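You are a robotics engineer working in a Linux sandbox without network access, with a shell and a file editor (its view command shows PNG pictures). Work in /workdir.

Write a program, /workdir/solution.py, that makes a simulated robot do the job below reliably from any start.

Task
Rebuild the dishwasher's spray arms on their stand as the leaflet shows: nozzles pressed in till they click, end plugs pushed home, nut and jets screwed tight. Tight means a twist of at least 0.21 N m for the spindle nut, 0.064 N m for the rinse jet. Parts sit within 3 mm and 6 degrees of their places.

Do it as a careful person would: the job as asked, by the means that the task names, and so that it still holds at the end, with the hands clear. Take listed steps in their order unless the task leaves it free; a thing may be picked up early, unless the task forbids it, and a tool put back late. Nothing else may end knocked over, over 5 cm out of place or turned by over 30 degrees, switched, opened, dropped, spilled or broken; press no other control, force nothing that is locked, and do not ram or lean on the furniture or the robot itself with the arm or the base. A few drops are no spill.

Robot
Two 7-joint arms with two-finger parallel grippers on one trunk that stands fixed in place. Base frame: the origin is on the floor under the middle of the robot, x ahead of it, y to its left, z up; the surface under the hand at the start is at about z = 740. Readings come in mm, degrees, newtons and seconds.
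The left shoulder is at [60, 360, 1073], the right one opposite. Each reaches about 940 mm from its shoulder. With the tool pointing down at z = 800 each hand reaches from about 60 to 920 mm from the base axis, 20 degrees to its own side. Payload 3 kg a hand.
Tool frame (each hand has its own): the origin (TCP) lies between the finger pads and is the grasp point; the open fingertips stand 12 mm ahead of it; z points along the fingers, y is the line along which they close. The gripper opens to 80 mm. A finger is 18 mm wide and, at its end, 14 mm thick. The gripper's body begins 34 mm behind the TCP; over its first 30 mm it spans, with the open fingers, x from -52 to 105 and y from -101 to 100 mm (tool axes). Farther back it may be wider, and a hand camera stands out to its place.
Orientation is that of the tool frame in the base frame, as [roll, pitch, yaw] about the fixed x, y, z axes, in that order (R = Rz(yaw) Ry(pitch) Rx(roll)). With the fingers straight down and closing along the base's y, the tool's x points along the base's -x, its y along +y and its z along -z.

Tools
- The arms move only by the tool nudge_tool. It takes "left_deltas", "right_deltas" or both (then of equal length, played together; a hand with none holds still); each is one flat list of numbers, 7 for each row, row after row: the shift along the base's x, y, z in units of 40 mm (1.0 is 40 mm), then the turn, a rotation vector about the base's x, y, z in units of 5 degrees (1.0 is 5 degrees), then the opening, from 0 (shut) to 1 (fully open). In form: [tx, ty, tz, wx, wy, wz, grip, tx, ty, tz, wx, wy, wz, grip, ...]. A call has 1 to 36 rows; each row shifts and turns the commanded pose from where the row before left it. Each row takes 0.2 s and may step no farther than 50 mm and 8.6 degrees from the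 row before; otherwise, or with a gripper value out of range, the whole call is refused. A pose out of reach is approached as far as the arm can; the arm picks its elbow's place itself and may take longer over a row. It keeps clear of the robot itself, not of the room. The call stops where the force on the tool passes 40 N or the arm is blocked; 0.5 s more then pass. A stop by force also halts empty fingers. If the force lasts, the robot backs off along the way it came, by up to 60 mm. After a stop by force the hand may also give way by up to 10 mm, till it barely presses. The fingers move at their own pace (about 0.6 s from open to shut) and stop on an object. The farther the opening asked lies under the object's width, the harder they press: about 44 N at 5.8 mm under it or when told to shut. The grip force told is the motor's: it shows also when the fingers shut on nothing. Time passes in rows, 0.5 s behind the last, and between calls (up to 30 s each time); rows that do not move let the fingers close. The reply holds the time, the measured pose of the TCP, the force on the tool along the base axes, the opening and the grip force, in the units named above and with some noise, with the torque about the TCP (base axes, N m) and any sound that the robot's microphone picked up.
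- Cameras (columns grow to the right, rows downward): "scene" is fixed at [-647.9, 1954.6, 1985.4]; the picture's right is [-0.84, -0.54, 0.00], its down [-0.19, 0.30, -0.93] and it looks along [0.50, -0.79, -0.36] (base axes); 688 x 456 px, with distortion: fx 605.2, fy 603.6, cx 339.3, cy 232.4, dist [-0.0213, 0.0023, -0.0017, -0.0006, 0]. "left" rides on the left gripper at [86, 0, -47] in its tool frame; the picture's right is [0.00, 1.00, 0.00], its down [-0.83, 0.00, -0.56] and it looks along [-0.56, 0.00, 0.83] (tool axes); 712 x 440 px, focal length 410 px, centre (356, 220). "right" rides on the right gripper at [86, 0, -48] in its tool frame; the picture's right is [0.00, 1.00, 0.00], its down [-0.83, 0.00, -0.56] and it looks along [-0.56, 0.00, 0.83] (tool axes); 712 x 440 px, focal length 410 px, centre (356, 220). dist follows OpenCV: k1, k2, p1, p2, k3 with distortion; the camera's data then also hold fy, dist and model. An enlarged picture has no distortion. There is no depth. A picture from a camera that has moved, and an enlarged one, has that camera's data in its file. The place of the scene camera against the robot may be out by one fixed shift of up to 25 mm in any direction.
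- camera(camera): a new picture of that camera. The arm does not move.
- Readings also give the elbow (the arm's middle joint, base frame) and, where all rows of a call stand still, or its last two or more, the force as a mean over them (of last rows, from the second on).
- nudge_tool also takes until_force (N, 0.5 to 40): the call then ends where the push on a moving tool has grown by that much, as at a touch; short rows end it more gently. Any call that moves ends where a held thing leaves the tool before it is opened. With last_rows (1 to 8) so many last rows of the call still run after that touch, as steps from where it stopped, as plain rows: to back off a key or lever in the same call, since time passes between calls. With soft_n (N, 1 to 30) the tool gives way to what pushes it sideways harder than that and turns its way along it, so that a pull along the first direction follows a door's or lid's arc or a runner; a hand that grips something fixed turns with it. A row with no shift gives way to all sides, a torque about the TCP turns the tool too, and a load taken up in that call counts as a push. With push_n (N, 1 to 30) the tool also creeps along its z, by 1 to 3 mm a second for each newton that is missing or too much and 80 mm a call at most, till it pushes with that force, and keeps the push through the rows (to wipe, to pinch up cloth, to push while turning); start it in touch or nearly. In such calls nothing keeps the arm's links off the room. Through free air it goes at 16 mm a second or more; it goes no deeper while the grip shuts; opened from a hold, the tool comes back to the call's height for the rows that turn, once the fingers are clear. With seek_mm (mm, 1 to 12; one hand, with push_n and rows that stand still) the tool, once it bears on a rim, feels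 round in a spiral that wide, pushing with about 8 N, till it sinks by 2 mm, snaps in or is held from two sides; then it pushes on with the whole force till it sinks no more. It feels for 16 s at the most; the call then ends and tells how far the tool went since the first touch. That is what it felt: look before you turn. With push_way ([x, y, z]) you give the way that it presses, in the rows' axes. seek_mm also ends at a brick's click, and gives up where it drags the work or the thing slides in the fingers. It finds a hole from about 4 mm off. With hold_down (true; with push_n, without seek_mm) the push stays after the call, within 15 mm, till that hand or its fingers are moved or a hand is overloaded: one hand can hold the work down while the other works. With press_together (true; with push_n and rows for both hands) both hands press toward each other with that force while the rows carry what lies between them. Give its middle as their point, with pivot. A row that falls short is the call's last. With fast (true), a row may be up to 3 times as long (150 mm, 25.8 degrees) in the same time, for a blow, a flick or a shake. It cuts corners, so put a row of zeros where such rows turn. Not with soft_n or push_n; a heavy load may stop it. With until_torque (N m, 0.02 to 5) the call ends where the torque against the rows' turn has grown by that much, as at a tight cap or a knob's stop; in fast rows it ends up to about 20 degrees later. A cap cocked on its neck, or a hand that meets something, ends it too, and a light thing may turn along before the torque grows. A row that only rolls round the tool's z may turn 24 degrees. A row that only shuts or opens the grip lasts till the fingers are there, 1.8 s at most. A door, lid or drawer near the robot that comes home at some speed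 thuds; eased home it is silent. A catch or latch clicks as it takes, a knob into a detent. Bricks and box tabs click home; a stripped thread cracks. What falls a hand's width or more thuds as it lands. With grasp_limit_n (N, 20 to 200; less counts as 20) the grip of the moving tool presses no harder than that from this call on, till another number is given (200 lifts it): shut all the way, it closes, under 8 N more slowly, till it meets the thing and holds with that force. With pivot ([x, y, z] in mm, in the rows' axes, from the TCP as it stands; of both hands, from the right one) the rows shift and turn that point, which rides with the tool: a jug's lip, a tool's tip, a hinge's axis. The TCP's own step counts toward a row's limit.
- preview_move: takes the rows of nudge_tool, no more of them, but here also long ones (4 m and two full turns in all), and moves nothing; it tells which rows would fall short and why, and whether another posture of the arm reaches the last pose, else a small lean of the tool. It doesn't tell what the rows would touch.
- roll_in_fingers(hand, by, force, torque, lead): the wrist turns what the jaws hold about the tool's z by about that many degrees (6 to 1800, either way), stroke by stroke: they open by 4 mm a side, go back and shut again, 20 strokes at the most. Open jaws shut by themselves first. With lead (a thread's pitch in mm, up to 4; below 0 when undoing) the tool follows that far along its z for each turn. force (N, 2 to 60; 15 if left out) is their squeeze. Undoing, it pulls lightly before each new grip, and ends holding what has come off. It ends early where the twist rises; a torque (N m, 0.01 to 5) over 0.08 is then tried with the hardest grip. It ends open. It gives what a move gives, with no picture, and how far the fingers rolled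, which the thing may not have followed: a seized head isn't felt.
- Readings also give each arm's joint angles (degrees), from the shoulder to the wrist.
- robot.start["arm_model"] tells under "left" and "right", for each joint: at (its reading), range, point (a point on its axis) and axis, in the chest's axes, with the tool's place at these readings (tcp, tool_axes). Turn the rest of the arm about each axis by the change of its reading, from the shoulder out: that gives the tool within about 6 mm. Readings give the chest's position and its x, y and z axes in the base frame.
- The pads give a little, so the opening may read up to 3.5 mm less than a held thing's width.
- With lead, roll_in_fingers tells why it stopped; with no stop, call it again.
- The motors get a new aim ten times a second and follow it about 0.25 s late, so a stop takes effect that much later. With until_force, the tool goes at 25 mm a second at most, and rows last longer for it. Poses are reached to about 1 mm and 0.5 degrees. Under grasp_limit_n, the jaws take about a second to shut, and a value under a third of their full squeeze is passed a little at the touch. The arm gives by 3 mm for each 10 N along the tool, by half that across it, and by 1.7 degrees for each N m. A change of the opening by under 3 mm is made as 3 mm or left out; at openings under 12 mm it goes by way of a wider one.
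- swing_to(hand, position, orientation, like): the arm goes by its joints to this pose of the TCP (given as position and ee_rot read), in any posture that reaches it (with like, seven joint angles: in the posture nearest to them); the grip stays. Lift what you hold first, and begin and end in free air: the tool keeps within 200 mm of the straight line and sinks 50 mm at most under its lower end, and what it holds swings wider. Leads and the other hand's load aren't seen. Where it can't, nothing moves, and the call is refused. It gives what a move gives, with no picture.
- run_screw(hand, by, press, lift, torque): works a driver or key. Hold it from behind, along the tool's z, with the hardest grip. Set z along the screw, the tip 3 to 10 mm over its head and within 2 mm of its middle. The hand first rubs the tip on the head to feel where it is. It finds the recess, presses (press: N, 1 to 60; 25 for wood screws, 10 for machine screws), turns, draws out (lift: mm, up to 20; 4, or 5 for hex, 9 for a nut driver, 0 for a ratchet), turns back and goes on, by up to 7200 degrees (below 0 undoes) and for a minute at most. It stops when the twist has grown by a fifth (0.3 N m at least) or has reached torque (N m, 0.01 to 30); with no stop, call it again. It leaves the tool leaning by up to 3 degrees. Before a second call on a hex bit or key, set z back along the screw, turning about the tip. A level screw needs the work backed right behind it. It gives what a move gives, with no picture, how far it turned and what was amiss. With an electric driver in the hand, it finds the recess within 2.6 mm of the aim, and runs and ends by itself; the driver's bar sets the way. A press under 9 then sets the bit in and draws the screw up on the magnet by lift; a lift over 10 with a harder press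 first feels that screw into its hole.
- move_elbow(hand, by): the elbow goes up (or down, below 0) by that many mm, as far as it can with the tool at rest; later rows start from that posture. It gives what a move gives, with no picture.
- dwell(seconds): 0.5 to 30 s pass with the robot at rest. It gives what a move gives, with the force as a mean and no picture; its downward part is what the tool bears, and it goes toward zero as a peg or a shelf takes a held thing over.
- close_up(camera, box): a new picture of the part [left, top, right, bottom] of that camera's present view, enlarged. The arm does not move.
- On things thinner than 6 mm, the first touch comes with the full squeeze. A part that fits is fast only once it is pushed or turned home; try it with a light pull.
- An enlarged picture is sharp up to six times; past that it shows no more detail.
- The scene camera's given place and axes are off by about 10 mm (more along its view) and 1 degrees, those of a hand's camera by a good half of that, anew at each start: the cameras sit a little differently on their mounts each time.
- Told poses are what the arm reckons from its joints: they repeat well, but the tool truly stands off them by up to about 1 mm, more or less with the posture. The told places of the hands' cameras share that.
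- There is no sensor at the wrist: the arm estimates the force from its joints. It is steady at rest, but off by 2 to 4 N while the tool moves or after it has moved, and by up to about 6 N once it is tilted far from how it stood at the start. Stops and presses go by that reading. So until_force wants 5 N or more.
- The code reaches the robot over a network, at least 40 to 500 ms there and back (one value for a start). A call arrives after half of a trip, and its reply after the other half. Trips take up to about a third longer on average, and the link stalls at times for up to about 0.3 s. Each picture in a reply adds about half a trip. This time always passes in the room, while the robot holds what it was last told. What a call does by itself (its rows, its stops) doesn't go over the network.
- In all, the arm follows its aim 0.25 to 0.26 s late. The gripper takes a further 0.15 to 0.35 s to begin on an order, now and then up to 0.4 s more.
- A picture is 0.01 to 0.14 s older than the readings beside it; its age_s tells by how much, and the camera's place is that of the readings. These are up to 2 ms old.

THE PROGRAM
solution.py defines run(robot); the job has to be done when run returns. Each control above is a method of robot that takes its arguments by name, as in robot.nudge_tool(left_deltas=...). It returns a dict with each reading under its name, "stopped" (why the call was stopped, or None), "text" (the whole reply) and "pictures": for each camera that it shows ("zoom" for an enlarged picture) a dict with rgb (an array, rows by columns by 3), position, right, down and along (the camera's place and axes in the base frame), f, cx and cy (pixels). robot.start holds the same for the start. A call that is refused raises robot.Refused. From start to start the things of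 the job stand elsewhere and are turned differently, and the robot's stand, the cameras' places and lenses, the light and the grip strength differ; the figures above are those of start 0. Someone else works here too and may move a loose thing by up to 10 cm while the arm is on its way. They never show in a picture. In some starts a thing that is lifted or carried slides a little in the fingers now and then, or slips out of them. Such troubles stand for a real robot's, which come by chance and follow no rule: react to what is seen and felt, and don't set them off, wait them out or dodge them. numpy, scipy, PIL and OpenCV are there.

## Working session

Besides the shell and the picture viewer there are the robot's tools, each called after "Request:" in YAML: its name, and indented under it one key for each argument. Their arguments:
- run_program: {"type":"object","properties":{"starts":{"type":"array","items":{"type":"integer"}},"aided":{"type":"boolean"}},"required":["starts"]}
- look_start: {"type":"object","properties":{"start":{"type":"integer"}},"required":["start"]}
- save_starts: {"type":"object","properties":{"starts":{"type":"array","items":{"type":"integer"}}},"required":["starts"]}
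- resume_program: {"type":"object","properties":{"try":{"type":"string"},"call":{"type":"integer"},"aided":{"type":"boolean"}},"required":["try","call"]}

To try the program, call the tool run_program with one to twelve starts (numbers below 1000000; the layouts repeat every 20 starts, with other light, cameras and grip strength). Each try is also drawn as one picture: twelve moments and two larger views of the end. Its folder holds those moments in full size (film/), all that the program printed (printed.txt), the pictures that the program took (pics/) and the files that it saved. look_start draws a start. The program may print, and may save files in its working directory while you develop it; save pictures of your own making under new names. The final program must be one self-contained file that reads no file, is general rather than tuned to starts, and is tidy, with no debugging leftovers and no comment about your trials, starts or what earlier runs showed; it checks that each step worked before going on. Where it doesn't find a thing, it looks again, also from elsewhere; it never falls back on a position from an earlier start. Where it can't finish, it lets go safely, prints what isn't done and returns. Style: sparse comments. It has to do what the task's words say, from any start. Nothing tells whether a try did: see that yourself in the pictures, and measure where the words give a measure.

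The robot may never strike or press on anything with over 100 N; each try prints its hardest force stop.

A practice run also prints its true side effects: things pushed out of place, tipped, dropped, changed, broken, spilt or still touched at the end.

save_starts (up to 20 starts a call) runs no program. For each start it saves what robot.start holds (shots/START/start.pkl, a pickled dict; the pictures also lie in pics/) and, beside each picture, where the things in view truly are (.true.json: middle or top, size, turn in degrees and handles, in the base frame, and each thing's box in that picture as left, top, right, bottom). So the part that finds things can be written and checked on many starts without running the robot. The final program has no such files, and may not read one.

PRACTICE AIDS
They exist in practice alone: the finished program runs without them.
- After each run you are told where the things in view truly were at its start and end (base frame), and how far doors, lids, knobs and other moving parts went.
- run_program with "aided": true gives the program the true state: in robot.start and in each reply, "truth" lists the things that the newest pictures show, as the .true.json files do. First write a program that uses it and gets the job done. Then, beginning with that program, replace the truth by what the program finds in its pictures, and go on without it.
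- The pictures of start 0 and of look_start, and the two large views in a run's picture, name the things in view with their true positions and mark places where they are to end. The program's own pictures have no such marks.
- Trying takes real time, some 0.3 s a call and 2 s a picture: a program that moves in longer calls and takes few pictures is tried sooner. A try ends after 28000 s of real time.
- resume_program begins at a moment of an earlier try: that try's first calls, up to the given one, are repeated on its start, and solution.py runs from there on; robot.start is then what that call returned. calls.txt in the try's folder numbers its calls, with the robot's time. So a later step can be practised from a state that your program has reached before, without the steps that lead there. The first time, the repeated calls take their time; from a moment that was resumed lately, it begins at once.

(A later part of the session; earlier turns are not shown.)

View /tmp/m.png

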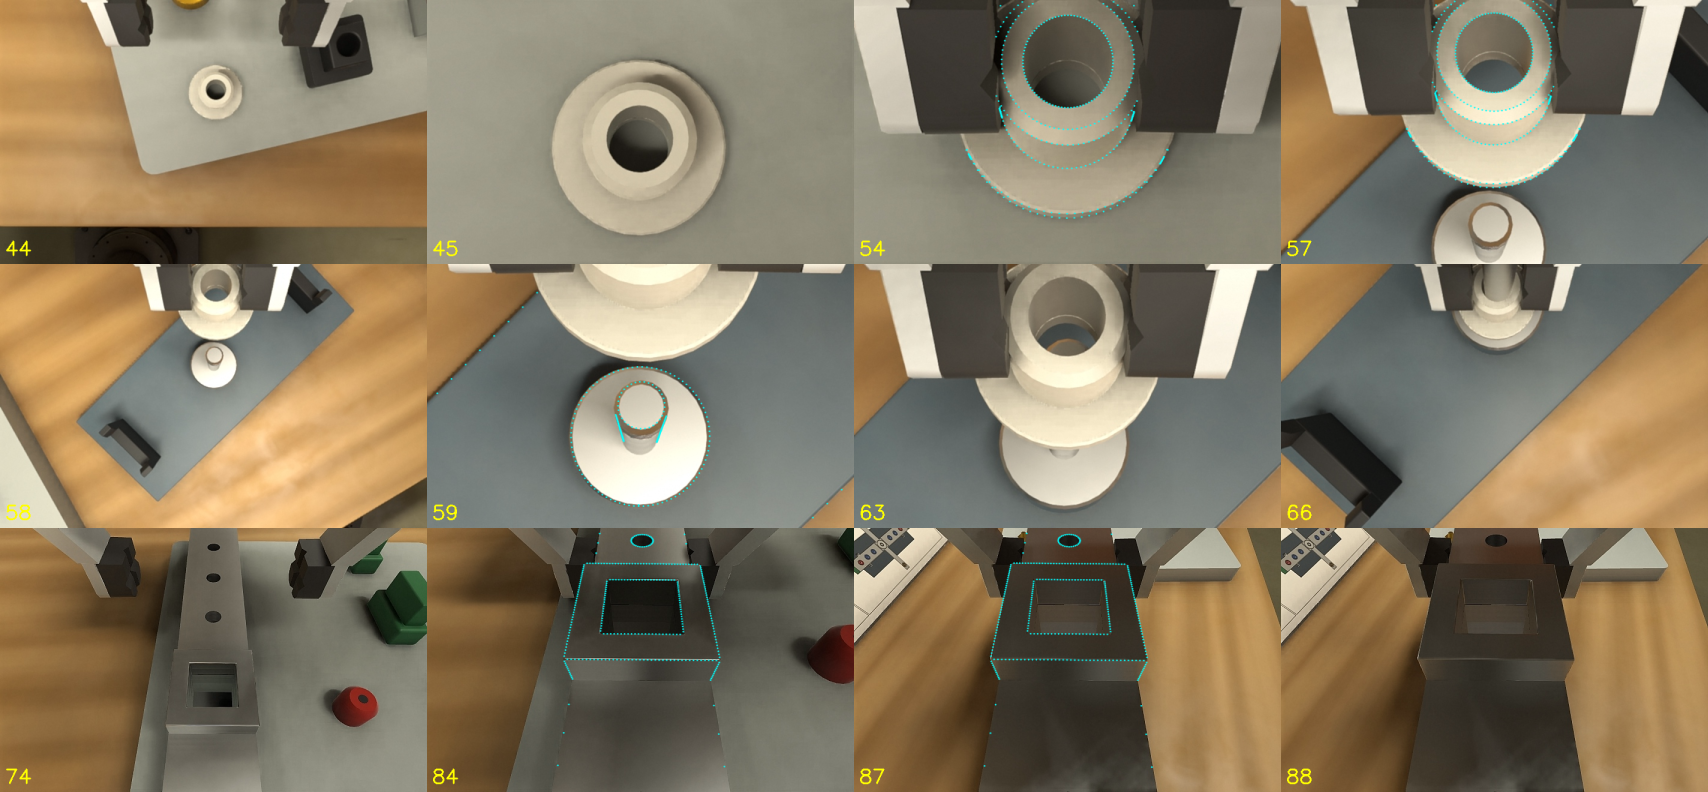

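```bash
cd /workdir && ls && wc -l src/*.py dev/*.py && cat src/a_geom.py src/b_parts.py
```

```text
__pycache__
dev
pics
runs
shots
solution.py
src
start0
  220 src/a_geom.py
  163 src/b_parts.py
  288 src/c_fit.py
  143 src/d_arm.py
   98 src/e_site.py
  189 src/f_plan.py
  275 src/g_job.py
   39 dev/base0.py
   45 dev/hooks.py
   54 dev/lib.py
   29 dev/m1.py
   22 dev/m_survey.py
   11 dev/mont.py
   50 dev/t1.py
   30 dev/t2.py
   29 dev/t3.py
   24 dev/t4.py
   50 dev/t5.py
   46 dev/t5b.py
   20 dev/t6.py
   26 dev/t7.py
   16 dev/t8.py
   26 dev/t9.py
   13 dev/vw.py
 1906 total
"""Rebuilds the dishwasher's spray arms on their stand with two arms and their hand cameras."""
import itertools

import cv2
import numpy as np
from scipy.optimize import least_squares
from scipy.spatial.transform import Rotation

EX, EY, EZ = np.eye(3)
DOWN = np.diag([-1.0, 1.0, -1.0])


# ---------------------------------------------------------------- geometry

def vec(*v):
    return np.array(v, float)


def norm(v):
    return float(np.linalg.norm(v))


def unit(v):
    v = np.asarray(v, float)
    return v / np.maximum(np.linalg.norm(v, axis=-1, keepdims=True), 1e-9)


def turn(w):
    return Rotation.from_rotvec(np.asarray(w, float), degrees=True).as_matrix()


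def turn_of(R):
    return Rotation.from_matrix(R).as_rotvec(degrees=True)


def rx(a):
    return turn(EX * a)


def ry(a):
    return turn(EY * a)


def rz(a):
    return turn(EZ * a)


def wrap(a, period=360.0):
    return (a + period / 2) % period - period / 2


def heading(v):
    return float(np.degrees(np.arctan2(v[1], v[0])))


def angle(a, b):
    return float(np.degrees(np.arccos(np.clip(unit(a) @ unit(b), -1, 1))))


def swing(a, b):
    """The smallest rotation that takes direction a to b."""
    axis = np.cross(a, b)
    if norm(axis) < 1e-9:
        axis = np.cross(a, EX if abs(unit(a)[0]) < 0.9 else EY)
    return turn(unit(axis) * angle(a, b))


class Pose:
    def __init__(self, p=(0, 0, 0), R=None):
        self.p = np.array(p, float)
        self.R = np.eye(3) if R is None else np.array(R, float)

    def __matmul__(self, other):
        return Pose(self(other.p), self.R @ other.R)

    def __call__(self, points):
        return np.asarray(points, float) @ self.R.T + self.p

    def inv(self):
        return Pose(-self.R.T @ self.p, self.R.T)

    def shifted(self, d):
        return Pose(self.p + d, self.R)

    def nudged(self, x):
        return Pose(self.p + x[:3], turn(x[3:]) @ self.R)

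    def toward(self, other, share):
        return self.nudged(share * self.gap(other))

    def gap(self, other):
        return np.r_[other.p - self.p, turn_of(other.R @ self.R.T)]

    @property
    def yaw(self):
        return heading(self.R[:, 0])


class Shape:
    """A rigid body as convex solids (they hide things) and the edges that a picture shows."""

    def __init__(self):
        self.solids, self.lines, self.rings, self.cones = [], [], [], []
        self.hulls = []

    def _solid(self, normals, offsets, hull):
        self.solids.append((np.array(normals, float), np.array(offsets, float)))
        self.hulls.append(np.array(hull, float))
        self.cloud = np.vstack(self.hulls)
        self.middle = (self.cloud.min(0) + self.cloud.max(0)) / 2
        self.radius = np.linalg.norm(self.cloud - self.middle, axis=1).max()

    def line(self, a, b, n1=EZ, n2=EZ, fillet=0.0):
        self.lines.append((vec(*a), vec(*b), vec(*n1), vec(*n2), fillet))
        return self

    def loop(self, points):
        for a, b in zip(points, points[1:] + points[:1]):
            self.line(a, b)
        return self

    def ring(self, radius, z, at=(0, 0)):
        self.rings.append((vec(*at, z), radius))
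        return self

    def box(self, size, z, at=(0, 0), fillet=0.0, edges='tsb'):
        """A block standing on height z; edges picks its top, side and bottom edges."""
        half = vec(*size) / 2
        mid = vec(*at, z + half[2])
        normals = np.r_[np.eye(3), -np.eye(3)]
        core, hull = half - fillet, []
        for k, i, j in ((0, 1, 2), (1, 0, 2), (2, 0, 1)):
            for si, sj in itertools.product((-1, 1), repeat=2):
                n1, n2, along = si * np.eye(3)[i], sj * np.eye(3)[j], np.eye(3)[k]
                c = mid + n1 * core[i] + n2 * core[j]
                hull += list(c + (n1 + n2) * fillet + np.outer(np.linspace(-1, 1, 2 + int(half[k] / 4)), along * half))
                if ('s' if k == 2 else 't' if sj > 0 else 'b') in edges:
                    self.line(c - along * core, c + along * core, n1, n2, fillet)
        self._solid(normals, np.r_[half, half] + normals @ mid - 0.35 * fillet, hull)
        return self

    def lathe(self, profile, faint=()):
        """A convex round body from (radius, z) pairs, bottom to top; faint rims are not looked for."""
        a = np.arange(24) * np.pi / 12
        around = np.c_[np.cos(a), np.sin(a), 0 * a]
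        normals, offsets = [-EZ, EZ], [-profile[0][1], profile[-1][1]]
        for (r0, z0), (r1, z1) in zip(profile, profile[1:]):
            n = unit(around * (z1 - z0) + EZ * (r0 - r1))
            normals += list(n)
            offsets += list(np.sum(n * (around * r0 * 0.985 + EZ * z0), 1))
            self.cones.append((r0, z0, r1, z1))
        self._solid(normals, offsets, np.vstack([around[::2] * r + EZ * z for r, z in profile]))
        for k, (r, z) in enumerate(profile):
            if k not in faint:
                self.ring(r, z)
        return self

    def hexagon(self, flats, z0, z1):
        sides = np.array([rz(60 * k) @ EX for k in range(6)])
        tips = [rz(30) @ n * flats / np.sqrt(3) for n in sides]
        self._solid(np.r_[sides, [-EZ, EZ]], [flats / 2] * 6 + [-z0, z1],
                    [t + EZ * z for t in tips for z in (z0, z1)])
        for z in (z0, z1):
            self.loop([t + EZ * z for t in tips])
        for t in tips:
            self.line(t + EZ * z0, t + EZ * z1)
        return self

    def heights(self, pose, xy):
        """The top of the placed shape over each (x, y); minus infinity beside it."""
        top = np.full(len(xy), -np.inf)
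        for normals, offsets in self.solids:
            n = normals @ pose.R.T
            rise = np.where(np.abs(n[:, 2]) < 1e-6, 1e-6, n[:, 2])
            z = (offsets + n @ pose.p - xy @ n[:, :2].T) / rise
            upper, lower = z[:, rise > 0].min(1), z[:, rise < 0].max(1)
            top = np.where(upper > lower, np.maximum(top, upper), top)
        return top

    def hides(self, eye, points, margin=0.08):
        hidden = np.zeros(len(points), bool)
        for normals, offsets in self.solids:
            out = normals @ eye - offsets + margin
            rate = (points - eye) @ normals.T
            t = -out / np.where(np.abs(rate) < 1e-9, 1e-9, rate)
            enter = np.where(rate < 0, t, 0).max(1)
            leave = np.where(rate >= 0, t, 1).min(1)
            hidden |= np.maximum(enter, 0) < np.minimum(leave, 1)
        return hidden

    def edges(self, eye, step):
        """Points and tangents of the edges that can be seen from eye, in the shape's frame."""
        points, tangents = [], []

        def straight(a, b):
            n = max(1, int(min(norm(b - a) / step, 40)))
            points.append(a + np.outer((np.arange(n) + 1) / (n + 1), b - a))
            tangents.append(np.tile(unit(b - a), (n, 1)))

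        for a, b, n1, n2, fillet in self.lines:
            out = n1 * 0
            if fillet:
                f1, f2 = n1 @ (eye - a), n2 @ (eye - a)
                out = fillet * unit(n1 + n2 if f1 * f2 > 0 else n1 * abs(f2) + n2 * abs(f1))
            straight(a + out, b + out)
        for centre, r in self.rings:
            n = int(np.clip(6.28 * r / step, 10, 90))
            a = np.arange(n) * 2 * np.pi / n
            points.append(centre + r * np.c_[np.cos(a), np.sin(a), 0 * a])
            tangents.append(np.c_[-np.sin(a), np.cos(a), 0 * a])
        for r0, z0, r1, z1 in self.cones:
            c = (r0 + (r1 - r0) * (eye[2] - z0) / (z1 - z0)) / max(norm(eye[:2]), 1e-6)
            if abs(c) < 0.95 and z1 - z0 > 0.8 * step:
                for side in (-1, 1):
                    a = np.arctan2(eye[1], eye[0]) + side * np.arccos(c)
                    way = vec(np.cos(a), np.sin(a), 0)
                    straight(way * r0 + EZ * z0, way * r1 + EZ * z1)
        points, tangents = np.vstack(points), np.vstack(tangents)
        seen = ~self.hides(eye, points)
        return points[seen], tangents[seen]
# ---------------------------------------------------------------- the things (mm)

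TABLE = 740.0
BOARD_TOP = 20.0
PLATE_TOP = 10.0
BOSS_TOP = 30.0
SPINDLE_TOP = 107.0
WASH_HOLES = {'blue': (-82, -48, 48, 82), 'red': (-116, 116)}
WASH_END = 145.0
RINSE_HOLES = (-92, 92)
MOUNT = Pose((85.8, 0, -47.5), ry(-34.23) @ rz(90))


def rectangle(x, y, z):
    return [(x / 2, y / 2, z), (-x / 2, y / 2, z), (-x / 2, -y / 2, z), (x / 2, -y / 2, z)]


def stand_shape():
    s = Shape().box((260, 110, PLATE_TOP), 0, fillet=1.5, edges='t')
    s.lathe([(19.75, PLATE_TOP), (19.75, BOSS_TOP - 1), (19.2, BOSS_TOP - 0.4)], faint=[2])
    s.lathe([(4.9, BOSS_TOP), (4.9, SPINDLE_TOP - 0.9), (4.2, SPINDLE_TOP - 0.2)], faint=[0, 1])
    for x in (-100, 100):
        s.box((9.8, 51.8, 23.5), PLATE_TOP, (x, 0), 0.6, 's')
        for k in (-1, 1):
            s.box((9.8, 4.6, 11.5), 33.5, (x, k * 23.6), 0.6, 't')
            s.line((x + k * 4.3, -17, 32.9), (x + k * 4.3, 17, 32.9), k * EX, EZ, 0.6)
    return s


def wash_shape():
    s = Shape().box((2 * WASH_END, 36, 18), 0).box((36, 36, 10), 18, edges='ts').loop(rectangle(20.6, 20.6, 28))
    for x in WASH_HOLES['blue'] + WASH_HOLES['red']:
        s.ring(4.5, 18, (x, 0))
    for x in (-WASH_END, WASH_END):
        s.loop([(x, 15, 15), (x, -15, 15), (x, -15, 3), (x, 15, 3)])
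    return s


def rinse_shape():
    s = Shape().box((220, 18, 12), 0).box((31.8, 31.8, 16), 0).ring(5.7, 16)
    for x in RINSE_HOLES:
        s.ring(4, 12, (x, 0))
    return s


def coupling_shape():
    s = Shape().box((19.7, 19.7, 10), 0, fillet=1, edges='sb').box((32, 32, 10), 10, fillet=1, edges='tb')
    return s.box((19.7, 19.7, 10), 20, fillet=1, edges='ts').ring(5.6, 0).ring(5.6, 30)


def leaflet_shape():
    """A tent card; its printed face looks along -x."""
    s = Shape()
    face = [vec(-96.5, -210, 0), vec(-96.5, 210, 0), vec(0, 210, 265), vec(0, -210, 265)]
    slopes = unit([(-265, 0, 96.5), (265, 0, 96.5)])
    rim = [a + (b - a) * t for a, b in zip(face, face[1:] + face[:1]) for t in np.linspace(0, 1, 20)]
    s._solid(np.r_[slopes, [EY, -EY, -EZ]], [slopes[0, 2] * 265] * 2 + [210, 210, 0], rim)
    return s.loop(face).line(face[0], face[1]).line(face[0], face[1])


def finger_shape(width):
    s = Shape()
    for k in (-1, 1):
        y = k * width / 2
        s.box((17.5, 14, 17.5), -5.5, (0, y + k * 7), edges='')
        s.box((20, 17, 28.5), -34, (0, y + k * 16.5), edges='')
        s.line((8.75, y + k * 9, -3), (8.75, y + k * 9, 8))
        s.line((8.75, y + k * 13.8, -2), (8.75, y + k * 13.8, 8))
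        s.line((8.75, y + k * 1.5, -5.5), (8.75, y + k * 7, -5.5))
        s.line((5.25, y + k * 1.5, 8.5), (5.25, y + k * 11, 8.5), EX, EZ, 3.5)
    return s


def skin(size, at, step):
    """Points on a block's faces."""
    points = np.stack(np.meshgrid(*[np.linspace(-s / 2, s / 2, 2 + int(s / step)) for s in size]), -1).reshape(-1, 3)
    return points[(np.abs(points) > vec(*size) / 2 - 0.01).any(1)] + at


def finger_points(width):
    rim = [(0, 12), (3, 12), (5.5, 12), (7.9, 11), (9, 8.5), (9, 5), (9, 1), (9, -5), (9.5, -12), (10, -20), (10.5, -28)]
    return np.array([(i * x, j * (width / 2 + y), z) for x, z in rim for i in (-1, 1) for j in (-1, 1)
                     for y in np.linspace(0, min(26, 18.5 - 0.375 * z), 5)])


def hand_points():
    wrist = [rz(a) @ vec(r, 0, z) for a in range(0, 360, 12) for r, z in
             ((48, -104), (60, -115), (70, -125), (70, -145), (70, -170), (70, -210), (70, -290))]
    return np.vstack([skin((37, 202, 26), (0, 0, -47), 7), skin((50, 204, 36), (0, 0, -86), 13),
                      skin((22, 32, 36), (-41, 0, -63), 7), skin((20, 26, 36), (86, 0, -65), 7),
                      skin((12, 26, 24), (102, 0, -69), 7), skin((30, 12, 22), (64, 0, -80), 7),
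                      skin((26, 12, 14), (36, 0, -85), 7), wrist])


STAND, BOARD, LEAFLET, HAND = stand_shape(), Shape().box((310, 220, 20), 0), leaflet_shape(), hand_points()
LEAFLET_FOOT = Shape().box((40, 420, 0.1), 0, (-76.5, 0), edges='').line((-96.5, -210, 0), (-96.5, 210, 0))
WASH_ARM, RINSE_ARM, COUPLING = wash_shape(), rinse_shape(), coupling_shape()
BUSH = Shape().lathe([(16, 0), (16, 3.9)]).lathe([(9.6, 3.9), (9.6, 16.5), (8.1, 18)]).ring(5.5, 0).ring(5.5, 18)
RING = Shape().lathe([(14, 0.2), (14, 7.6)]).ring(5.6, 0).ring(5.6, 7.8)
NUT = Shape().lathe([(15.85, 0.3), (15.85, 15.6)]).ring(5.3, 0).ring(5.3, 15.8)
NOZZLE = Shape().lathe([(2.8, -7), (4.2, -5.5), (4.2, 0)], faint=[1, 2]).lathe([(8.5, 0), (8.5, 11.1), (6, 14)]).ring(2.2, 14.2)
JET = Shape().lathe([(2.8, -6), (3.7, -5), (3.7, 0)], faint=[1, 2]).hexagon(14.7, 0, 11).lathe([(5, 11), (3, 16)])
PLUG = Shape().box((18, 36, 14), 0, fillet=1.6).box((11.4, 29.4, 17.2), 12.8, fillet=1.2, edges='ts')


# Colours as log red/green, log blue/green and log brightness: their means, then their spreads.
WOOD = vec(0.275, -0.495, 4.85)
COLOURS = {name: (vec(*c[:3]), vec(*c[3:])) for name, c in dict(
    board=(0.0, -0.11, 5.0, 0.08, 0.1, 0.6), slate=(-0.08, -0.02, 4.4, 0.08, 0.09, 0.7),
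    steel=(0.08, -0.14, 4.8, 0.13, 0.16, 0.9), white=(0.05, -0.15, 5.35, 0.12, 0.16, 0.45),
    paper=(0.08, -0.2, 5.1, 0.12, 0.14, 0.5), black=(0.05, -0.11, 3.9, 0.14, 0.16, 0.55),
    yellow=(0.28, -1.3, 4.8, 0.16, 0.35, 0.5), brass=(0.3, -1.05, 4.1, 0.15, 0.25, 0.55),
    green=(-0.54, -0.5, 4.1, 0.28, 0.25, 0.9), blue=(-0.4, 0.45, 4.4, 0.28, 0.28, 0.9),
    red=(1.1, -0.22, 4.2, 0.42, 0.25, 0.9)).items()}


class Grip:
    """Where the pads may take a part: the closing axis, the width, and the patch (middle, half sizes) between them."""

    def __init__(self, axis, width, middle, half):
        self.frame = Pose(middle, {'x': rz(90), 'y': np.eye(3), 'z': rx(90)}[axis])
        self.width, self.half = width, half


class Kind:
    """A sort of thing. It looks alike in `order` turns about its z, and rests as in `rests` (the usual ways first)."""

    def __init__(self, name, shape, colour, order, rests=(np.eye(3),), grips=(), stem=0.0, lays=()):
        self.name, self.shape, self.colour, self.order, self.grips, self.stem = name, shape, colour, order, grips, stem
        self.rests = [self.resting(R) for R in rests]
        self.lays = [(self.resting(a), self.resting(b)) for a, b in [(rests[0], rests[0]), *lays]]
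        if stem:
            self.rests.insert(0, Pose())
        self.turns = [rz(360 * k / order) for k in range(order)]
        body = max(shape.hulls, key=lambda h: np.ptp(h, axis=0).prod())
        self.core = np.vstack([body.mean(0) + s * (body - body.mean(0)) for s in (0.5, 0.75)])

    def resting(self, R):
        return Pose((0, 0, -(self.shape.cloud @ R[2]).min()), R)


UPRIGHT, ON_SIDE, UPSIDE_DOWN = np.eye(3), ry(90), rx(180)
NOZZLE_GRIPS = [Grip('y', 17, (0, 0, 5.5), (0, 5.5)), Grip('z', 21.2, (0, 0, 3.6), (2.5, 2.5))]
KINDS = dict(
    stand=Kind('stand', STAND, 'slate', 2),
    board=Kind('board', BOARD, 'board', 2),
    leaflet=Kind('leaflet', LEAFLET, 'paper', 1),
    bush=Kind('bearing bush', BUSH, 'white', 24, [UPRIGHT, ry(117), UPSIDE_DOWN],
              [Grip('y', 19.2, (0, 0, 10.2), (0, 6.3)), Grip('y', 32, (0, 0, 2), (0, 2))]),
    wash=Kind('wash arm', WASH_ARM, 'steel', 2, [UPRIGHT, rx(90)],
              [Grip('y', 36, (x, 0, 9), (9, 8)) for x in (0, 33)] + [Grip('z', 18, (30, 0, 9), (9, 16))]),
    blue=Kind('blue nozzle', NOZZLE, 'blue', 24, [ON_SIDE, UPSIDE_DOWN], NOZZLE_GRIPS, stem=7),
    red=Kind('red nozzle', NOZZLE, 'red', 24, [ON_SIDE, UPSIDE_DOWN], NOZZLE_GRIPS, stem=7),
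    plug=Kind('end plug', PLUG, 'green', 2, [UPRIGHT, ON_SIDE, rx(90)],
              [Grip('y', 36, (0, 0, 7), (7.5, 5.5)), Grip('x', 18, (0, 0, 7), (16, 5.5))], lays=[(ry(60), ON_SIDE)]),
    coupling=Kind('square coupling', COUPLING, 'black', 4, [UPRIGHT, ON_SIDE, ry(59)],
                  [Grip('y', 19.7, (0, 0, 25), (9, 4.5)), Grip('y', 32, (0, 0, 15), (15, 4.5))]),
    rinse=Kind('rinse arm', RINSE_ARM, 'steel', 2, [UPRIGHT, rx(90), UPSIDE_DOWN],
               [Grip('y', 31.8, (0, 0, 8), (14, 7.5)), Grip('z', 16, (0, 0, 8), (14, 14))]),
    ring=Kind('thrust ring', RING, 'yellow', 24, [UPRIGHT, ON_SIDE], [Grip('y', 28, (0, 0, 4), (0, 3.8))]),
    nut=Kind('spindle nut', NUT, 'steel', 24, [UPRIGHT, ON_SIDE], [Grip('y', 31.7, (0, 0, 8), (0, 7.6))]),
    jet=Kind('rinse jet', JET, 'brass', 6, [ON_SIDE],
             [Grip('x', 14.7, (0, 0, 5.5), (4, 5.5)), Grip('y', 17, (0, 0, 5.5), (0, 5.5))], stem=6))
```

```bash
cd /workdir && cat src/c_fit.py src/d_arm.py
```

```text
# ---------------------------------------------------------------- pictures

def edge_field(tone):
    """Edge directions as doubled angles, so that both polarities count alike."""
    smooth = cv2.GaussianBlur(tone, (0, 0), 0.7)
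    gx, gy = (cv2.Sobel(smooth, cv2.CV_32F, *d, scale=1 / 8) for d in ((1, 0), (0, 1)))
    xx, yy, xy = (gx * gx).mean(2), (gy * gy).mean(2), (gx * gy).mean(2)
    return np.dstack([xx - yy, 2 * xy]) / (xx + yy + 0.015 ** 2)[..., None]


def hues(rgb):
    r, g, b = cv2.split(np.log(rgb.astype(np.float32) + 8))
    return np.dstack([r - g, b - g, (r + g + b) / 3])


def colour_cast(rgb):
    """How far a camera's colours are off, judged by the bench's wood."""
    off = hues(rgb[::4, ::4]).reshape(-1, 3) - WOOD
    wood = (np.abs(off) < vec(0.13, 0.15, 0.45)).all(1)
    return np.median(off[wood], 0) * vec(1, 1, 0) if wood.mean() > 0.1 else np.zeros(3)


class View:
    """A picture with the pose of its camera, and the things that may stand in the way."""

    def __init__(self, picture, tool, mount, blockers=(), cast=None):
        self.rgb = np.asarray(picture['rgb'], np.uint8)
        self.cast = colour_cast(self.rgb) if cast is None else cast
        self.f, self.centre = picture['f'], vec(picture['cx'], picture['cy']) - 0.5
        self.size = vec(*self.rgb.shape[1::-1])
        self.tool, self.camera, self.blockers = tool, tool @ mount, list(blockers)
        self.tone = cv2.GaussianBlur(np.log(self.rgb.astype(np.float32) + 25), (0, 0), 0.9)
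        self._slopes, self._likeness = None, {}

    def project(self, points):
        q = (np.asarray(points) - self.camera.p) @ self.camera.R
        return self.centre + self.f * q[..., :2] / np.maximum(q[..., 2:], 1.0)

    def inside(self, uv, border=3):
        return np.all((uv >= border) & (uv < self.size - border), -1)

    def at_height(self, uv, z):
        d = (np.asarray(uv, float) - self.centre) / self.f @ self.camera.R[:, :2].T + self.camera.R[:, 2]
        return self.camera.p + d * ((z - self.camera.p[2]) / np.minimum(d[..., 2:], -0.05))

    def scale(self, point):
        """Pixels for each mm at that point."""
        return self.f / max((point - self.camera.p) @ self.camera.R[:, 2], 1.0)

    def shows(self, points, blockers=()):
        seen = self.inside(self.project(points))
        for shape, pose in self.blockers + list(blockers):
            back, sight = pose.inv(), points - self.camera.p
            to = pose(shape.middle) - self.camera.p
            share = np.clip(sight @ to / np.sum(sight ** 2, 1), 0, 1)
            near = seen & (np.linalg.norm(share[:, None] * sight - to, axis=1) < shape.radius)
            if near.any():
                seen[near] = ~shape.hides(back(self.camera.p), back(points[near]))
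        return seen

    def read(self, image, uv):
        uv = np.asarray(uv, np.float32)
        flat = uv.reshape(-1, 2)
        padded = np.zeros((-(-max(len(flat), 1) // 512) * 512, 2), np.float32)
        padded[:len(flat)] = flat
        got = cv2.remap(image, padded.reshape(-1, 512, 2), None, cv2.INTER_LINEAR, borderMode=cv2.BORDER_REPLICATE)
        return got.reshape(len(padded), -1)[:len(flat)].reshape(uv.shape[:-1] + image.shape[2:])

    def slopes(self, blur):
        if self._slopes is None:
            self._slopes = edge_field(self.tone)
        return cv2.GaussianBlur(self._slopes, (0, 0), blur) * np.float32(np.hypot(1, blur / 2))

    def likeness(self, colour):
        """How well each pixel has that colour, from 0 to 1."""
        if colour not in self._likeness:
            mean, spread = COLOURS[colour]
            off = (hues(cv2.GaussianBlur(self.rgb, (0, 0), 0.8)) - self.cast - mean) / spread
            self._likeness[colour] = (1 / (1 + (np.sum(off ** 2, 2) / 2) ** 2)).astype(np.float32)
        return self._likeness[colour]

    def outline(self, shape, pose, blockers=(), spacing=6.0):
        """The shape's visible edge points and tangents, in its own frame."""
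        points, tangents = shape.edges(pose.inv()(self.camera.p), spacing / self.scale(pose.p))
        seen = self.shows(pose(points), blockers)
        return points[seen], tangents[seen]

    def normals(self, points, tangents):
        uv = self.project(points)
        along = unit(self.project(points + 0.1 * tangents) - uv)
        return uv, along[..., ::-1] * vec(-1, 1)

    def nearest_edges(self, uv, normal, reach):
        """For each point the offset along its normal to the likeliest edge, and that edge's strength."""
        span = int(np.ceil(2.2 * reach)) + 2
        steps = np.arange(-span, span + 1)
        line = uv[:, None] + steps[:, None] * normal[:, None]
        side = normal[:, None, ::-1] * vec(1, -1)
        profile = sum(self.read(self.tone, line + k * side) for k in (-2, 0, 2)) / 3
        slope = np.sqrt(np.mean((profile[:, 2:] - profile[:, :-2]) ** 2, 2)) / 2
        left, mid, right = slope[:, :-2], slope[:, 1:-1], slope[:, 2:]
        steps = steps[2:-2]
        strength = mid / (mid + 0.015) * ((mid >= left) & (mid > right) & (mid > 0.005))
        best = np.argmax(strength * np.exp(-0.5 * (steps / reach) ** 2), 1)
        left, mid, right, strength = (a[np.arange(len(uv)), best] for a in (left, mid, right, strength))
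        return steps[best] + 0.5 * (right - left) / np.maximum(2 * mid - left - right, 1e-6) * (strength > 0), strength


class Match:
    """Edge points of a shape, paired with the picture's edges."""

    def __init__(self, view, shape, pose, reach, blockers=()):
        self.view, self.reach = view, reach
        self.points, tangents = view.outline(shape, pose, blockers)
        uv, self.normal = view.normals(pose(self.points), tangents @ pose.R.T)
        self.offset, self.strength = view.nearest_edges(uv, self.normal, reach)
        self.uv = uv + self.offset[:, None] * self.normal
        self.weight = np.sqrt(self.strength)

    def misses(self, pose):
        return np.sum((self.view.project(pose(self.points)) - self.uv) * self.normal, 1)

    def agreement(self, tolerance):
        return self.strength * np.exp(-0.5 * (self.offset / tolerance) ** 2)


def slide(views, shape, pose, offsets, yaws=(0,), grain=1.0, blockers=()):
    """Scores the shape's edges at every shift and yaw; gives an array, yaws by shifts."""
    score, count = np.zeros((len(yaws), len(offsets))), np.zeros((len(yaws), 1))
    for view in views:
        scale = view.scale(pose.p)
        field = view.slopes(max(0.7, 0.6 * grain * scale))
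        for k, yaw in enumerate(yaws):
            turned = Pose(pose.p, rz(yaw) @ pose.R)
            points, tangents = view.outline(shape, turned, blockers, max(5.0, 1.5 * grain * scale))
            points, tangents = (a[::1 + len(a) // 160] for a in (points, tangents))
            if len(points):
                _, n = view.normals(turned(points), tangents @ turned.R.T)
                doubled = np.c_[n[:, 0] ** 2 - n[:, 1] ** 2, 2 * n[:, 0] * n[:, 1]]
                uv = view.project(turned(points) + offsets[:, None])
                score[k] += np.sum(np.sum(view.read(field, uv) * doubled, 2) * view.inside(uv), 1)
                count[k] += len(points)
    return score / np.maximum(count, 8)


def grid(spans, step, axes=np.eye(3)):
    ticks = [np.arange(-round(s / step), round(s / step) + 1) * step for s in spans]
    return np.stack(np.meshgrid(*ticks), -1).reshape(-1, 3) @ axes.T


def fit(views, shape, pose, slack, reach=1.0, blockers=(), axes=np.eye(3)):
    """Draws a pose onto the pictures' edges. slack is its leeway in mm and degrees along axes.

    Gives the pose and a quality from 0 to 1."""
    basis = np.kron(np.eye(2), axes) * np.asarray(slack, float)
    x = np.zeros(6)
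    for share in (1.0, 0.7, 0.45, 0.3, 0.2, 0.15):
        now = pose.nudged(basis @ x)
        matches = [Match(v, shape, now, max(1.3, reach * share * v.scale(now.p)), blockers) for v in views]
        if sum(len(m.points) for m in matches) < 8:
            return pose, 0.0
        weight = np.concatenate([m.weight / m.reach for m in matches])

        def misses(y):
            return np.concatenate([m.misses(pose.nudged(basis @ y)) for m in matches])

        reaches = np.concatenate([np.full(len(m.points), m.reach) for m in matches])
        for _ in range(3):
            r = misses(x)
            J = np.column_stack([(misses(x + 0.01 * e) - r) / 0.01 if s else 0 * r for e, s in zip(np.eye(6), slack)])
            w = (weight / (1 + (r / reaches) ** 2)) ** 2 / 4
            x = x - np.linalg.solve(J.T @ (J * w[:, None]) + np.eye(6), J.T @ (w * r) + x)
    pose = pose.nudged(basis @ x)
    return pose, quality(views, shape, pose, blockers)


def quality(views, shape, pose, blockers=()):
    scores = []
    for view in views:
        tolerance = max(1.0, (0.25 if norm(view.tool.p - views[0].tool.p) + norm(view.tool.p - views[-1].tool.p) < 5 else 1.5) * view.scale(pose.p))
        scores += list(Match(view, shape, pose, tolerance, blockers).agreement(tolerance))
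    return float(np.sum(scores) / max(len(scores), 20))


def home_in(views, shape, pose, spans, grain, yaw_span=0.0, blockers=(), axes=np.eye(3), down_to=0.8):
    """Searches the shifts (and yaws) round a pose, from coarse to fine."""
    spans = np.asarray(spans, float)
    while True:
        step = np.degrees(grain / shape.radius)
        yaws = np.arange(-round(yaw_span / step), round(yaw_span / step) + 1) * step
        offsets = grid(spans, grain, axes)
        score = slide(views, shape, pose, offsets, yaws, grain, blockers)
        k, j = np.unravel_index(score.argmax(), score.shape)
        pose = Pose(pose.p + offsets[j], rz(yaws[k]) @ pose.R)
        if grain <= down_to:
            return pose
        spans, yaw_span, grain = np.minimum(spans, 1.5 * grain), min(yaw_span, step), grain / 2


def tint(views, kind, pose, blockers=()):
    """How well the placed thing shows its colour, from 0 to 1."""
    points, values = pose(kind.core), []
    for view in views:
        values += list(view.read(view.likeness(kind.colour), view.project(points[view.shows(points, blockers)])))
    return float(np.sum(values) / max(len(values), 8))


class Overhead:
    """Pictures laid on a level plane, where a thing's outline from above can be searched for everywhere."""

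    def __init__(self, views, colour, z, step, region, blockers):
        self.step = step
        xs, ys = (np.arange(low, high, step) for low, high in zip(*region))
        self.points = points = np.dstack([*np.meshgrid(xs, ys), np.full((len(ys), len(xs)), z)])
        total, weights = 0.0, 1e-3
        for view in views:
            uv, coarse = view.project(points), points[1::3, 1::3]
            seen = view.shows(coarse.reshape(-1, 3), blockers).reshape(coarse.shape[:2]).astype(np.float32)
            seen = cv2.resize(cv2.erode(seen, np.ones((3, 3))), (len(xs), len(ys)))
            weight = (seen * unit(view.camera.p - points)[..., 2] ** 10).astype(np.float32)[..., None]
            edges = edge_field(view.read(cv2.GaussianBlur(view.tone, (0, 0), 0.3 * step), uv))
            edges -= 0.8 * cv2.GaussianBlur(edges, (0, 0), 3)
            total, weights = total + weight * np.dstack([edges, view.read(view.likeness(colour), uv)]), weights + weight
        self.fields = total / weights

    def score(self, shape, R):
        half = int((shape.radius + norm(shape.middle)) / self.step) + 5
        size, pose = 2 * half + 1, Pose(R=R)
        points, tangents = shape.edges(R.T @ EZ * 1e4, self.step)
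        points, (tx, ty, _) = pose(points), (tangents @ R.T).T
        cells = tuple(np.round(points[:, 1::-1] / self.step).astype(int).T + half)
        stamps = np.zeros((3, size, size), np.float32)
        np.add.at(stamps[0], cells, (ty * ty - tx * tx) / len(points))
        np.add.at(stamps[1], cells, -2 * tx * ty / len(points))
        for hull in shape.hulls:
            cv2.fillConvexPoly(stamps[2], cv2.convexHull(np.round(pose(hull)[:, :2] / self.step + half).astype(np.int32)), 1)
        around = cv2.dilate(stamps[2], np.ones((9, 9))) - cv2.dilate(stamps[2], np.ones((3, 3)))
        stamps[2] = 0.6 * stamps[2] / stamps[2].sum() - 0.4 * around / around.sum()
        return sum(cv2.filter2D(field, -1, cv2.GaussianBlur(stamp, (0, 0), 0.6), borderType=cv2.BORDER_CONSTANT)
                   for field, stamp in zip(cv2.split(self.fields), stamps))


def guesses(views, kind, rest, floor, region, count, blockers=(), free=None):
    """The likeliest places of a thing that rests that way on that height; free tells where it may lie."""
    shape = LEAFLET_FOOT if kind.shape is LEAFLET else kind.shape
    step = float(np.clip(shape.radius / 50, 1.5, 3.5))
    widest = max((rest(h) for h in shape.hulls), key=lambda h: np.ptp(h[:, :2], axis=0).prod())
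    top = widest[:, 2].max() - (0 if abs(rest.R[2, 2]) > 0.99 else 0.35 * np.ptp(widest[:, 2]))
    plane = Overhead(views, kind.colour, floor + top, step, region, blockers)
    if free:
        plane.fields[~free(plane.points, floor)] = 0
    period = 360 / kind.order if abs(rest.R[2, 2]) > 0.99 else 360
    yaws = np.linspace(0, period, int(np.ceil(np.radians(period) * shape.radius / (3 * step))), endpoint=False)
    best, best_yaw = np.full(plane.points.shape[:2], -9.0), np.zeros(plane.points.shape[:2])
    for yaw in yaws:
        score = plane.score(shape, rz(yaw) @ rest.R)
        best_yaw[score > best] = yaw
        best = np.maximum(best, score)
    found = []
    while len(found) < count and best.max() > 0.1:
        j, i = np.unravel_index(best.argmax(), best.shape)
        found.append(Pose((*plane.points[j, i, :2], floor), rz(best_yaw[j, i])) @ rest)
        cv2.circle(best, (int(i), int(j)), int(min(0.7 * shape.radius, 0.5 * np.ptp(shape.cloud, axis=0)[:2].min()) / step), -9, -1)
    return found


def find_mount(views, poses):
    """Where the camera sits on the hand, from the stand's pose in each view and from the open fingers.

    Gives the mount, the stand's pose and by how many mm the views disagree."""
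    stand = Pose((*poses[0].p[:2], TABLE), rz(poses[0].yaw))
    matches, fingers, x = [Match(v, STAND, p, 1.5) for v, p in zip(views, poses)], [], np.zeros(15)
    leeway = vec(30, 30, 30, 3, 3, 3, 99, 99, 0.5, 0.2, 0.2, 99, 0.6, 0.6, 0.6)

    def misses(y):
        for view in views:
            view.camera = view.tool @ MOUNT.nudged(y[:6])
        return np.concatenate([0.3 * m.weight * m.misses(stand.nudged(y[6:12])) for m in matches] + [y / leeway] +
                              [0.2 * m.weight * m.misses(m.view.tool @ Pose(y[12:])) for m in fingers])

    for reach in (7, 3, 1.5, None):
        x = least_squares(misses, x, loss='soft_l1', f_scale=0.2).x
        misses(x)
        if reach:
            fingers = [Match(v, v.blockers[0][0], v.tool @ Pose(x[12:]), reach) for v in views]
    stand = stand.nudged(x[6:12])
    scatter = max(np.sqrt(np.average(m.misses(stand) ** 2, weights=m.weight + 1e-6)) / m.view.scale(stand.p) for m in matches)
    return MOUNT.nudged(x[:6]), stand, scatter
# ---------------------------------------------------------------- the arms

class Trouble(Exception):
    """A step didn't go as planned."""


def stance(yaw, pitch=0.0):
    """Tool axes: fingers down, the camera behind; a positive pitch raises the camera."""
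    return rz(yaw) @ ry(pitch) @ DOWN


def lean_and_yaw(R):
    lean = swing(-EZ, R[:, 2])
    return turn_of(lean), heading((lean.T @ R @ DOWN)[:, 0])


def straight(a, b, step, step_angle=7.5):
    gap = a.gap(b)
    n = max(1, int(np.ceil(max(norm(gap[:3]) / step, norm(gap[3:]) / step_angle))))
    return [a.toward(b, (k + 1) / n) for k in range(n)]


class Arm:
    def __init__(self, robot, side):
        self.robot, self.side, self.sign = robot, side, 1 if side == 'left' else -1
        model, chest = robot.start['arm_model'][side], vec(*robot.start['chest position'])
        self.rest, self.limits = vec(*model['at']), np.array(model['range'], float)
        self.pivots, self.axes = np.array(model['point']) + chest, unit(model['axis'])
        self.note(robot.start)
        self.rest_pose = self.aim = self.pose
        self.opening, self.mount, self.cast = 80.0, MOUNT, None
        self.load = None

    def note(self, reply):
        self.reply = reply
        angles = reply[self.side + '_ee_rot']
        self.pose = Pose(reply[self.side + '_position'], Rotation.from_euler('xyz', angles, degrees=True).as_matrix())
        self.width = reply[self.side + '_width']
        self.force = vec(*reply[self.side + '_wrist_force'])
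        self.joints = vec(*reply[self.side + '_joint angles'])
        return reply

    def bearing(self, p):
        return heading(p - self.pivots[0])

    def solve(self, poses):
        """Joint angles for the poses, and the room that is left to the limits (degrees; below 0: out of reach)."""
        goal_p, goal_R = np.array([t.p for t in poses]), np.array([t.R for t in poses])
        q = np.tile(self.rest, (len(poses), 1))
        swivel = np.array([self.bearing(p) for p in goal_p]) - self.bearing(self.rest_pose.p)
        yaws = np.array([lean_and_yaw(R)[1] for R in goal_R]) - lean_and_yaw(self.rest_pose.R)[1]
        q[:, 0] += swivel * np.sign(self.axes[0, 2])
        q[:, 6] += (yaws - swivel) * np.sign(self.axes[6, 2])
        middle = self.limits[6].mean()
        for _ in range(30):
            R, p, axes, pivots = np.tile(np.eye(3), (len(q), 1, 1)), np.zeros((len(q), 3)), [], []
            for axis, pivot, dq in zip(self.axes, self.pivots, (q - self.rest).T):
                axes.append(R @ axis)
                pivots.append(R @ pivot + p)
                R = R @ turn(np.outer(dq, axis))
                p = pivots[-1] - R @ pivot
            p, R = R @ self.rest_pose.p + p, R @ self.rest_pose.R
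            miss = np.c_[(goal_p - p) / 300, np.radians(turn_of(goal_R @ R.transpose(0, 2, 1)))]
            J = np.stack([np.c_[np.cross(a, p - c) / 300, a] for a, c in zip(axes, pivots)], 2)
            dq = np.degrees(np.einsum('nij,ni->nj', J, np.linalg.solve(
                J @ J.transpose(0, 2, 1) + 0.002 * np.eye(6), miss[..., None])[..., 0]))
            q += dq / np.maximum(1, np.abs(dq).max(1, keepdims=True) / 15)
        q[:, 6] = middle + wrap(q[:, 6] - middle)
        room = np.minimum(q - self.limits[:, 0], self.limits[:, 1] - q).min(1)
        room = np.minimum(room, q[:, 3] - 33)
        return q, np.where(np.linalg.norm(miss, axis=1) < 0.004, room, -99)

    def glide(self, a, b, step=40.0):
        """Poses from a to b that turn the wrist the way round that its last joint allows."""
        (lean_a, yaw_a), (lean_b, yaw_b) = lean_and_yaw(a.R), lean_and_yaw(b.R)
        q = self.solve([a, b])[0]
        last = self.joints[6] if norm(a.gap(self.pose)[3:]) < 5 and norm(a.p[:2] - self.pose.p[:2]) < 60 else q[0, 6]
        needed = (q[1, 6] - last) * np.sign(self.axes[6, 2]) + self.bearing(b.p) - self.bearing(a.p)
        spin = needed + wrap(yaw_b - yaw_a - needed)
        n = max(1, int(np.ceil(max(norm(b.p - a.p) / step, (abs(spin) + 0.6 * norm(lean_b - lean_a)) / 7.5,
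                                   np.hypot(spin, norm(lean_b - lean_a)) / 7))))
        return [Pose(a.p + t * (b.p - a.p), turn(lean_a + t * (lean_b - lean_a)) @ stance(yaw_a + t * spin))
                for t in (np.arange(n) + 1) / n]

    def rows(self, poses):
        gaps = [a.gap(b) for a, b in zip([self.aim] + poses, poses)]
        return [float(x) for g in gaps for x in (*g[:3] / 40, *g[3:] / 5, self.opening / 80)]

    def can(self, poses):
        reply = self.robot.preview_move(**{self.side + '_deltas': self.rows(poses)})
        return self.side + ' hand would fall short' not in reply

    def play(self, poses, **options):
        """Runs through the poses, one for each row. Gives the reason if it was stopped."""
        for k in range(0, len(poses), 36):
            part = poses[k:k + 36]
            stopped = self.note(self.robot.nudge_tool(**{self.side + '_deltas': self.rows(part)}, **options))['stopped']
            self.aim = self.pose if stopped else part[-1]
            if stopped:
                return stopped

    def fly(self, poses, settle=2):
        """A move through free air; the aim is kept in step with where the tool gets to."""
        stopped = self.play(poses + poses[-1:] * settle)
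        gap = self.aim.gap(self.pose)
        astray = max(norm(gap[:3]) / 2, norm(gap[3:]))
        self.aim = self.aim.toward(self.pose, 1.0 if astray > 1 else 0.4)
        if stopped or astray > 5:
            raise Trouble(f'the {self.side} arm did not get through ({stopped or "out of reach"})')

    def move(self, goal, step=30.0, within=None):
        self.fly(straight(self.aim, goal, step))
        for _ in range(3):
            gap = self.pose.gap(goal)
            if within is None or max(norm(gap[:3]), norm(gap[3:])) < within:
                break
            self.fly([self.aim.nudged(gap)])

    def reach_for(self, goal, force, step):
        """Moves straight till the goal or a touch. Gives whether it touched."""
        shift = self.pose.gap(goal)[:3]
        return bool(self.play(straight(self.aim, self.aim.shifted(shift), step), until_force=force))

    def set_jaws(self, opening, **options):
        self.opening = float(np.clip(opening, 0, 80))
        self.play([self.aim] * 2, **options)

    def look(self, points=None):
        """A picture from the hand's camera; with points, an enlarged one of them."""
        camera, box = self.pose @ self.mount, None
        if points is not None:
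            q = camera.inv()(points)
            uv = np.clip(vec(356, 220) + 410 * q[:, :2] / np.maximum(q[:, 2:], 10), 0, (712, 440))
            half = vec(356, 220) * np.clip(np.max((np.ptp(uv, axis=0) + 12) / (712, 440)), 1 / 6, 1)
            middle = np.clip((uv.min(0) + uv.max(0)) / 2, half, (712, 440) - half)
            box = [int(x) for x in (*middle - half, *middle + half)] if half[0] < 320 else None
        if box:
            picture = self.robot.close_up(camera=self.side, box=box)['pictures']['zoom']
        else:
            picture = self.robot.camera(camera=self.side)['pictures'][self.side]
        axes = Rotation.from_matrix(np.column_stack([picture[k] for k in ('right', 'down', 'along')])).as_matrix()
        tool = Pose(self.pose.p, axes @ MOUNT.R.T)
        return View(picture, tool, self.mount, [(finger_shape(self.width), tool)], self.cast)
```

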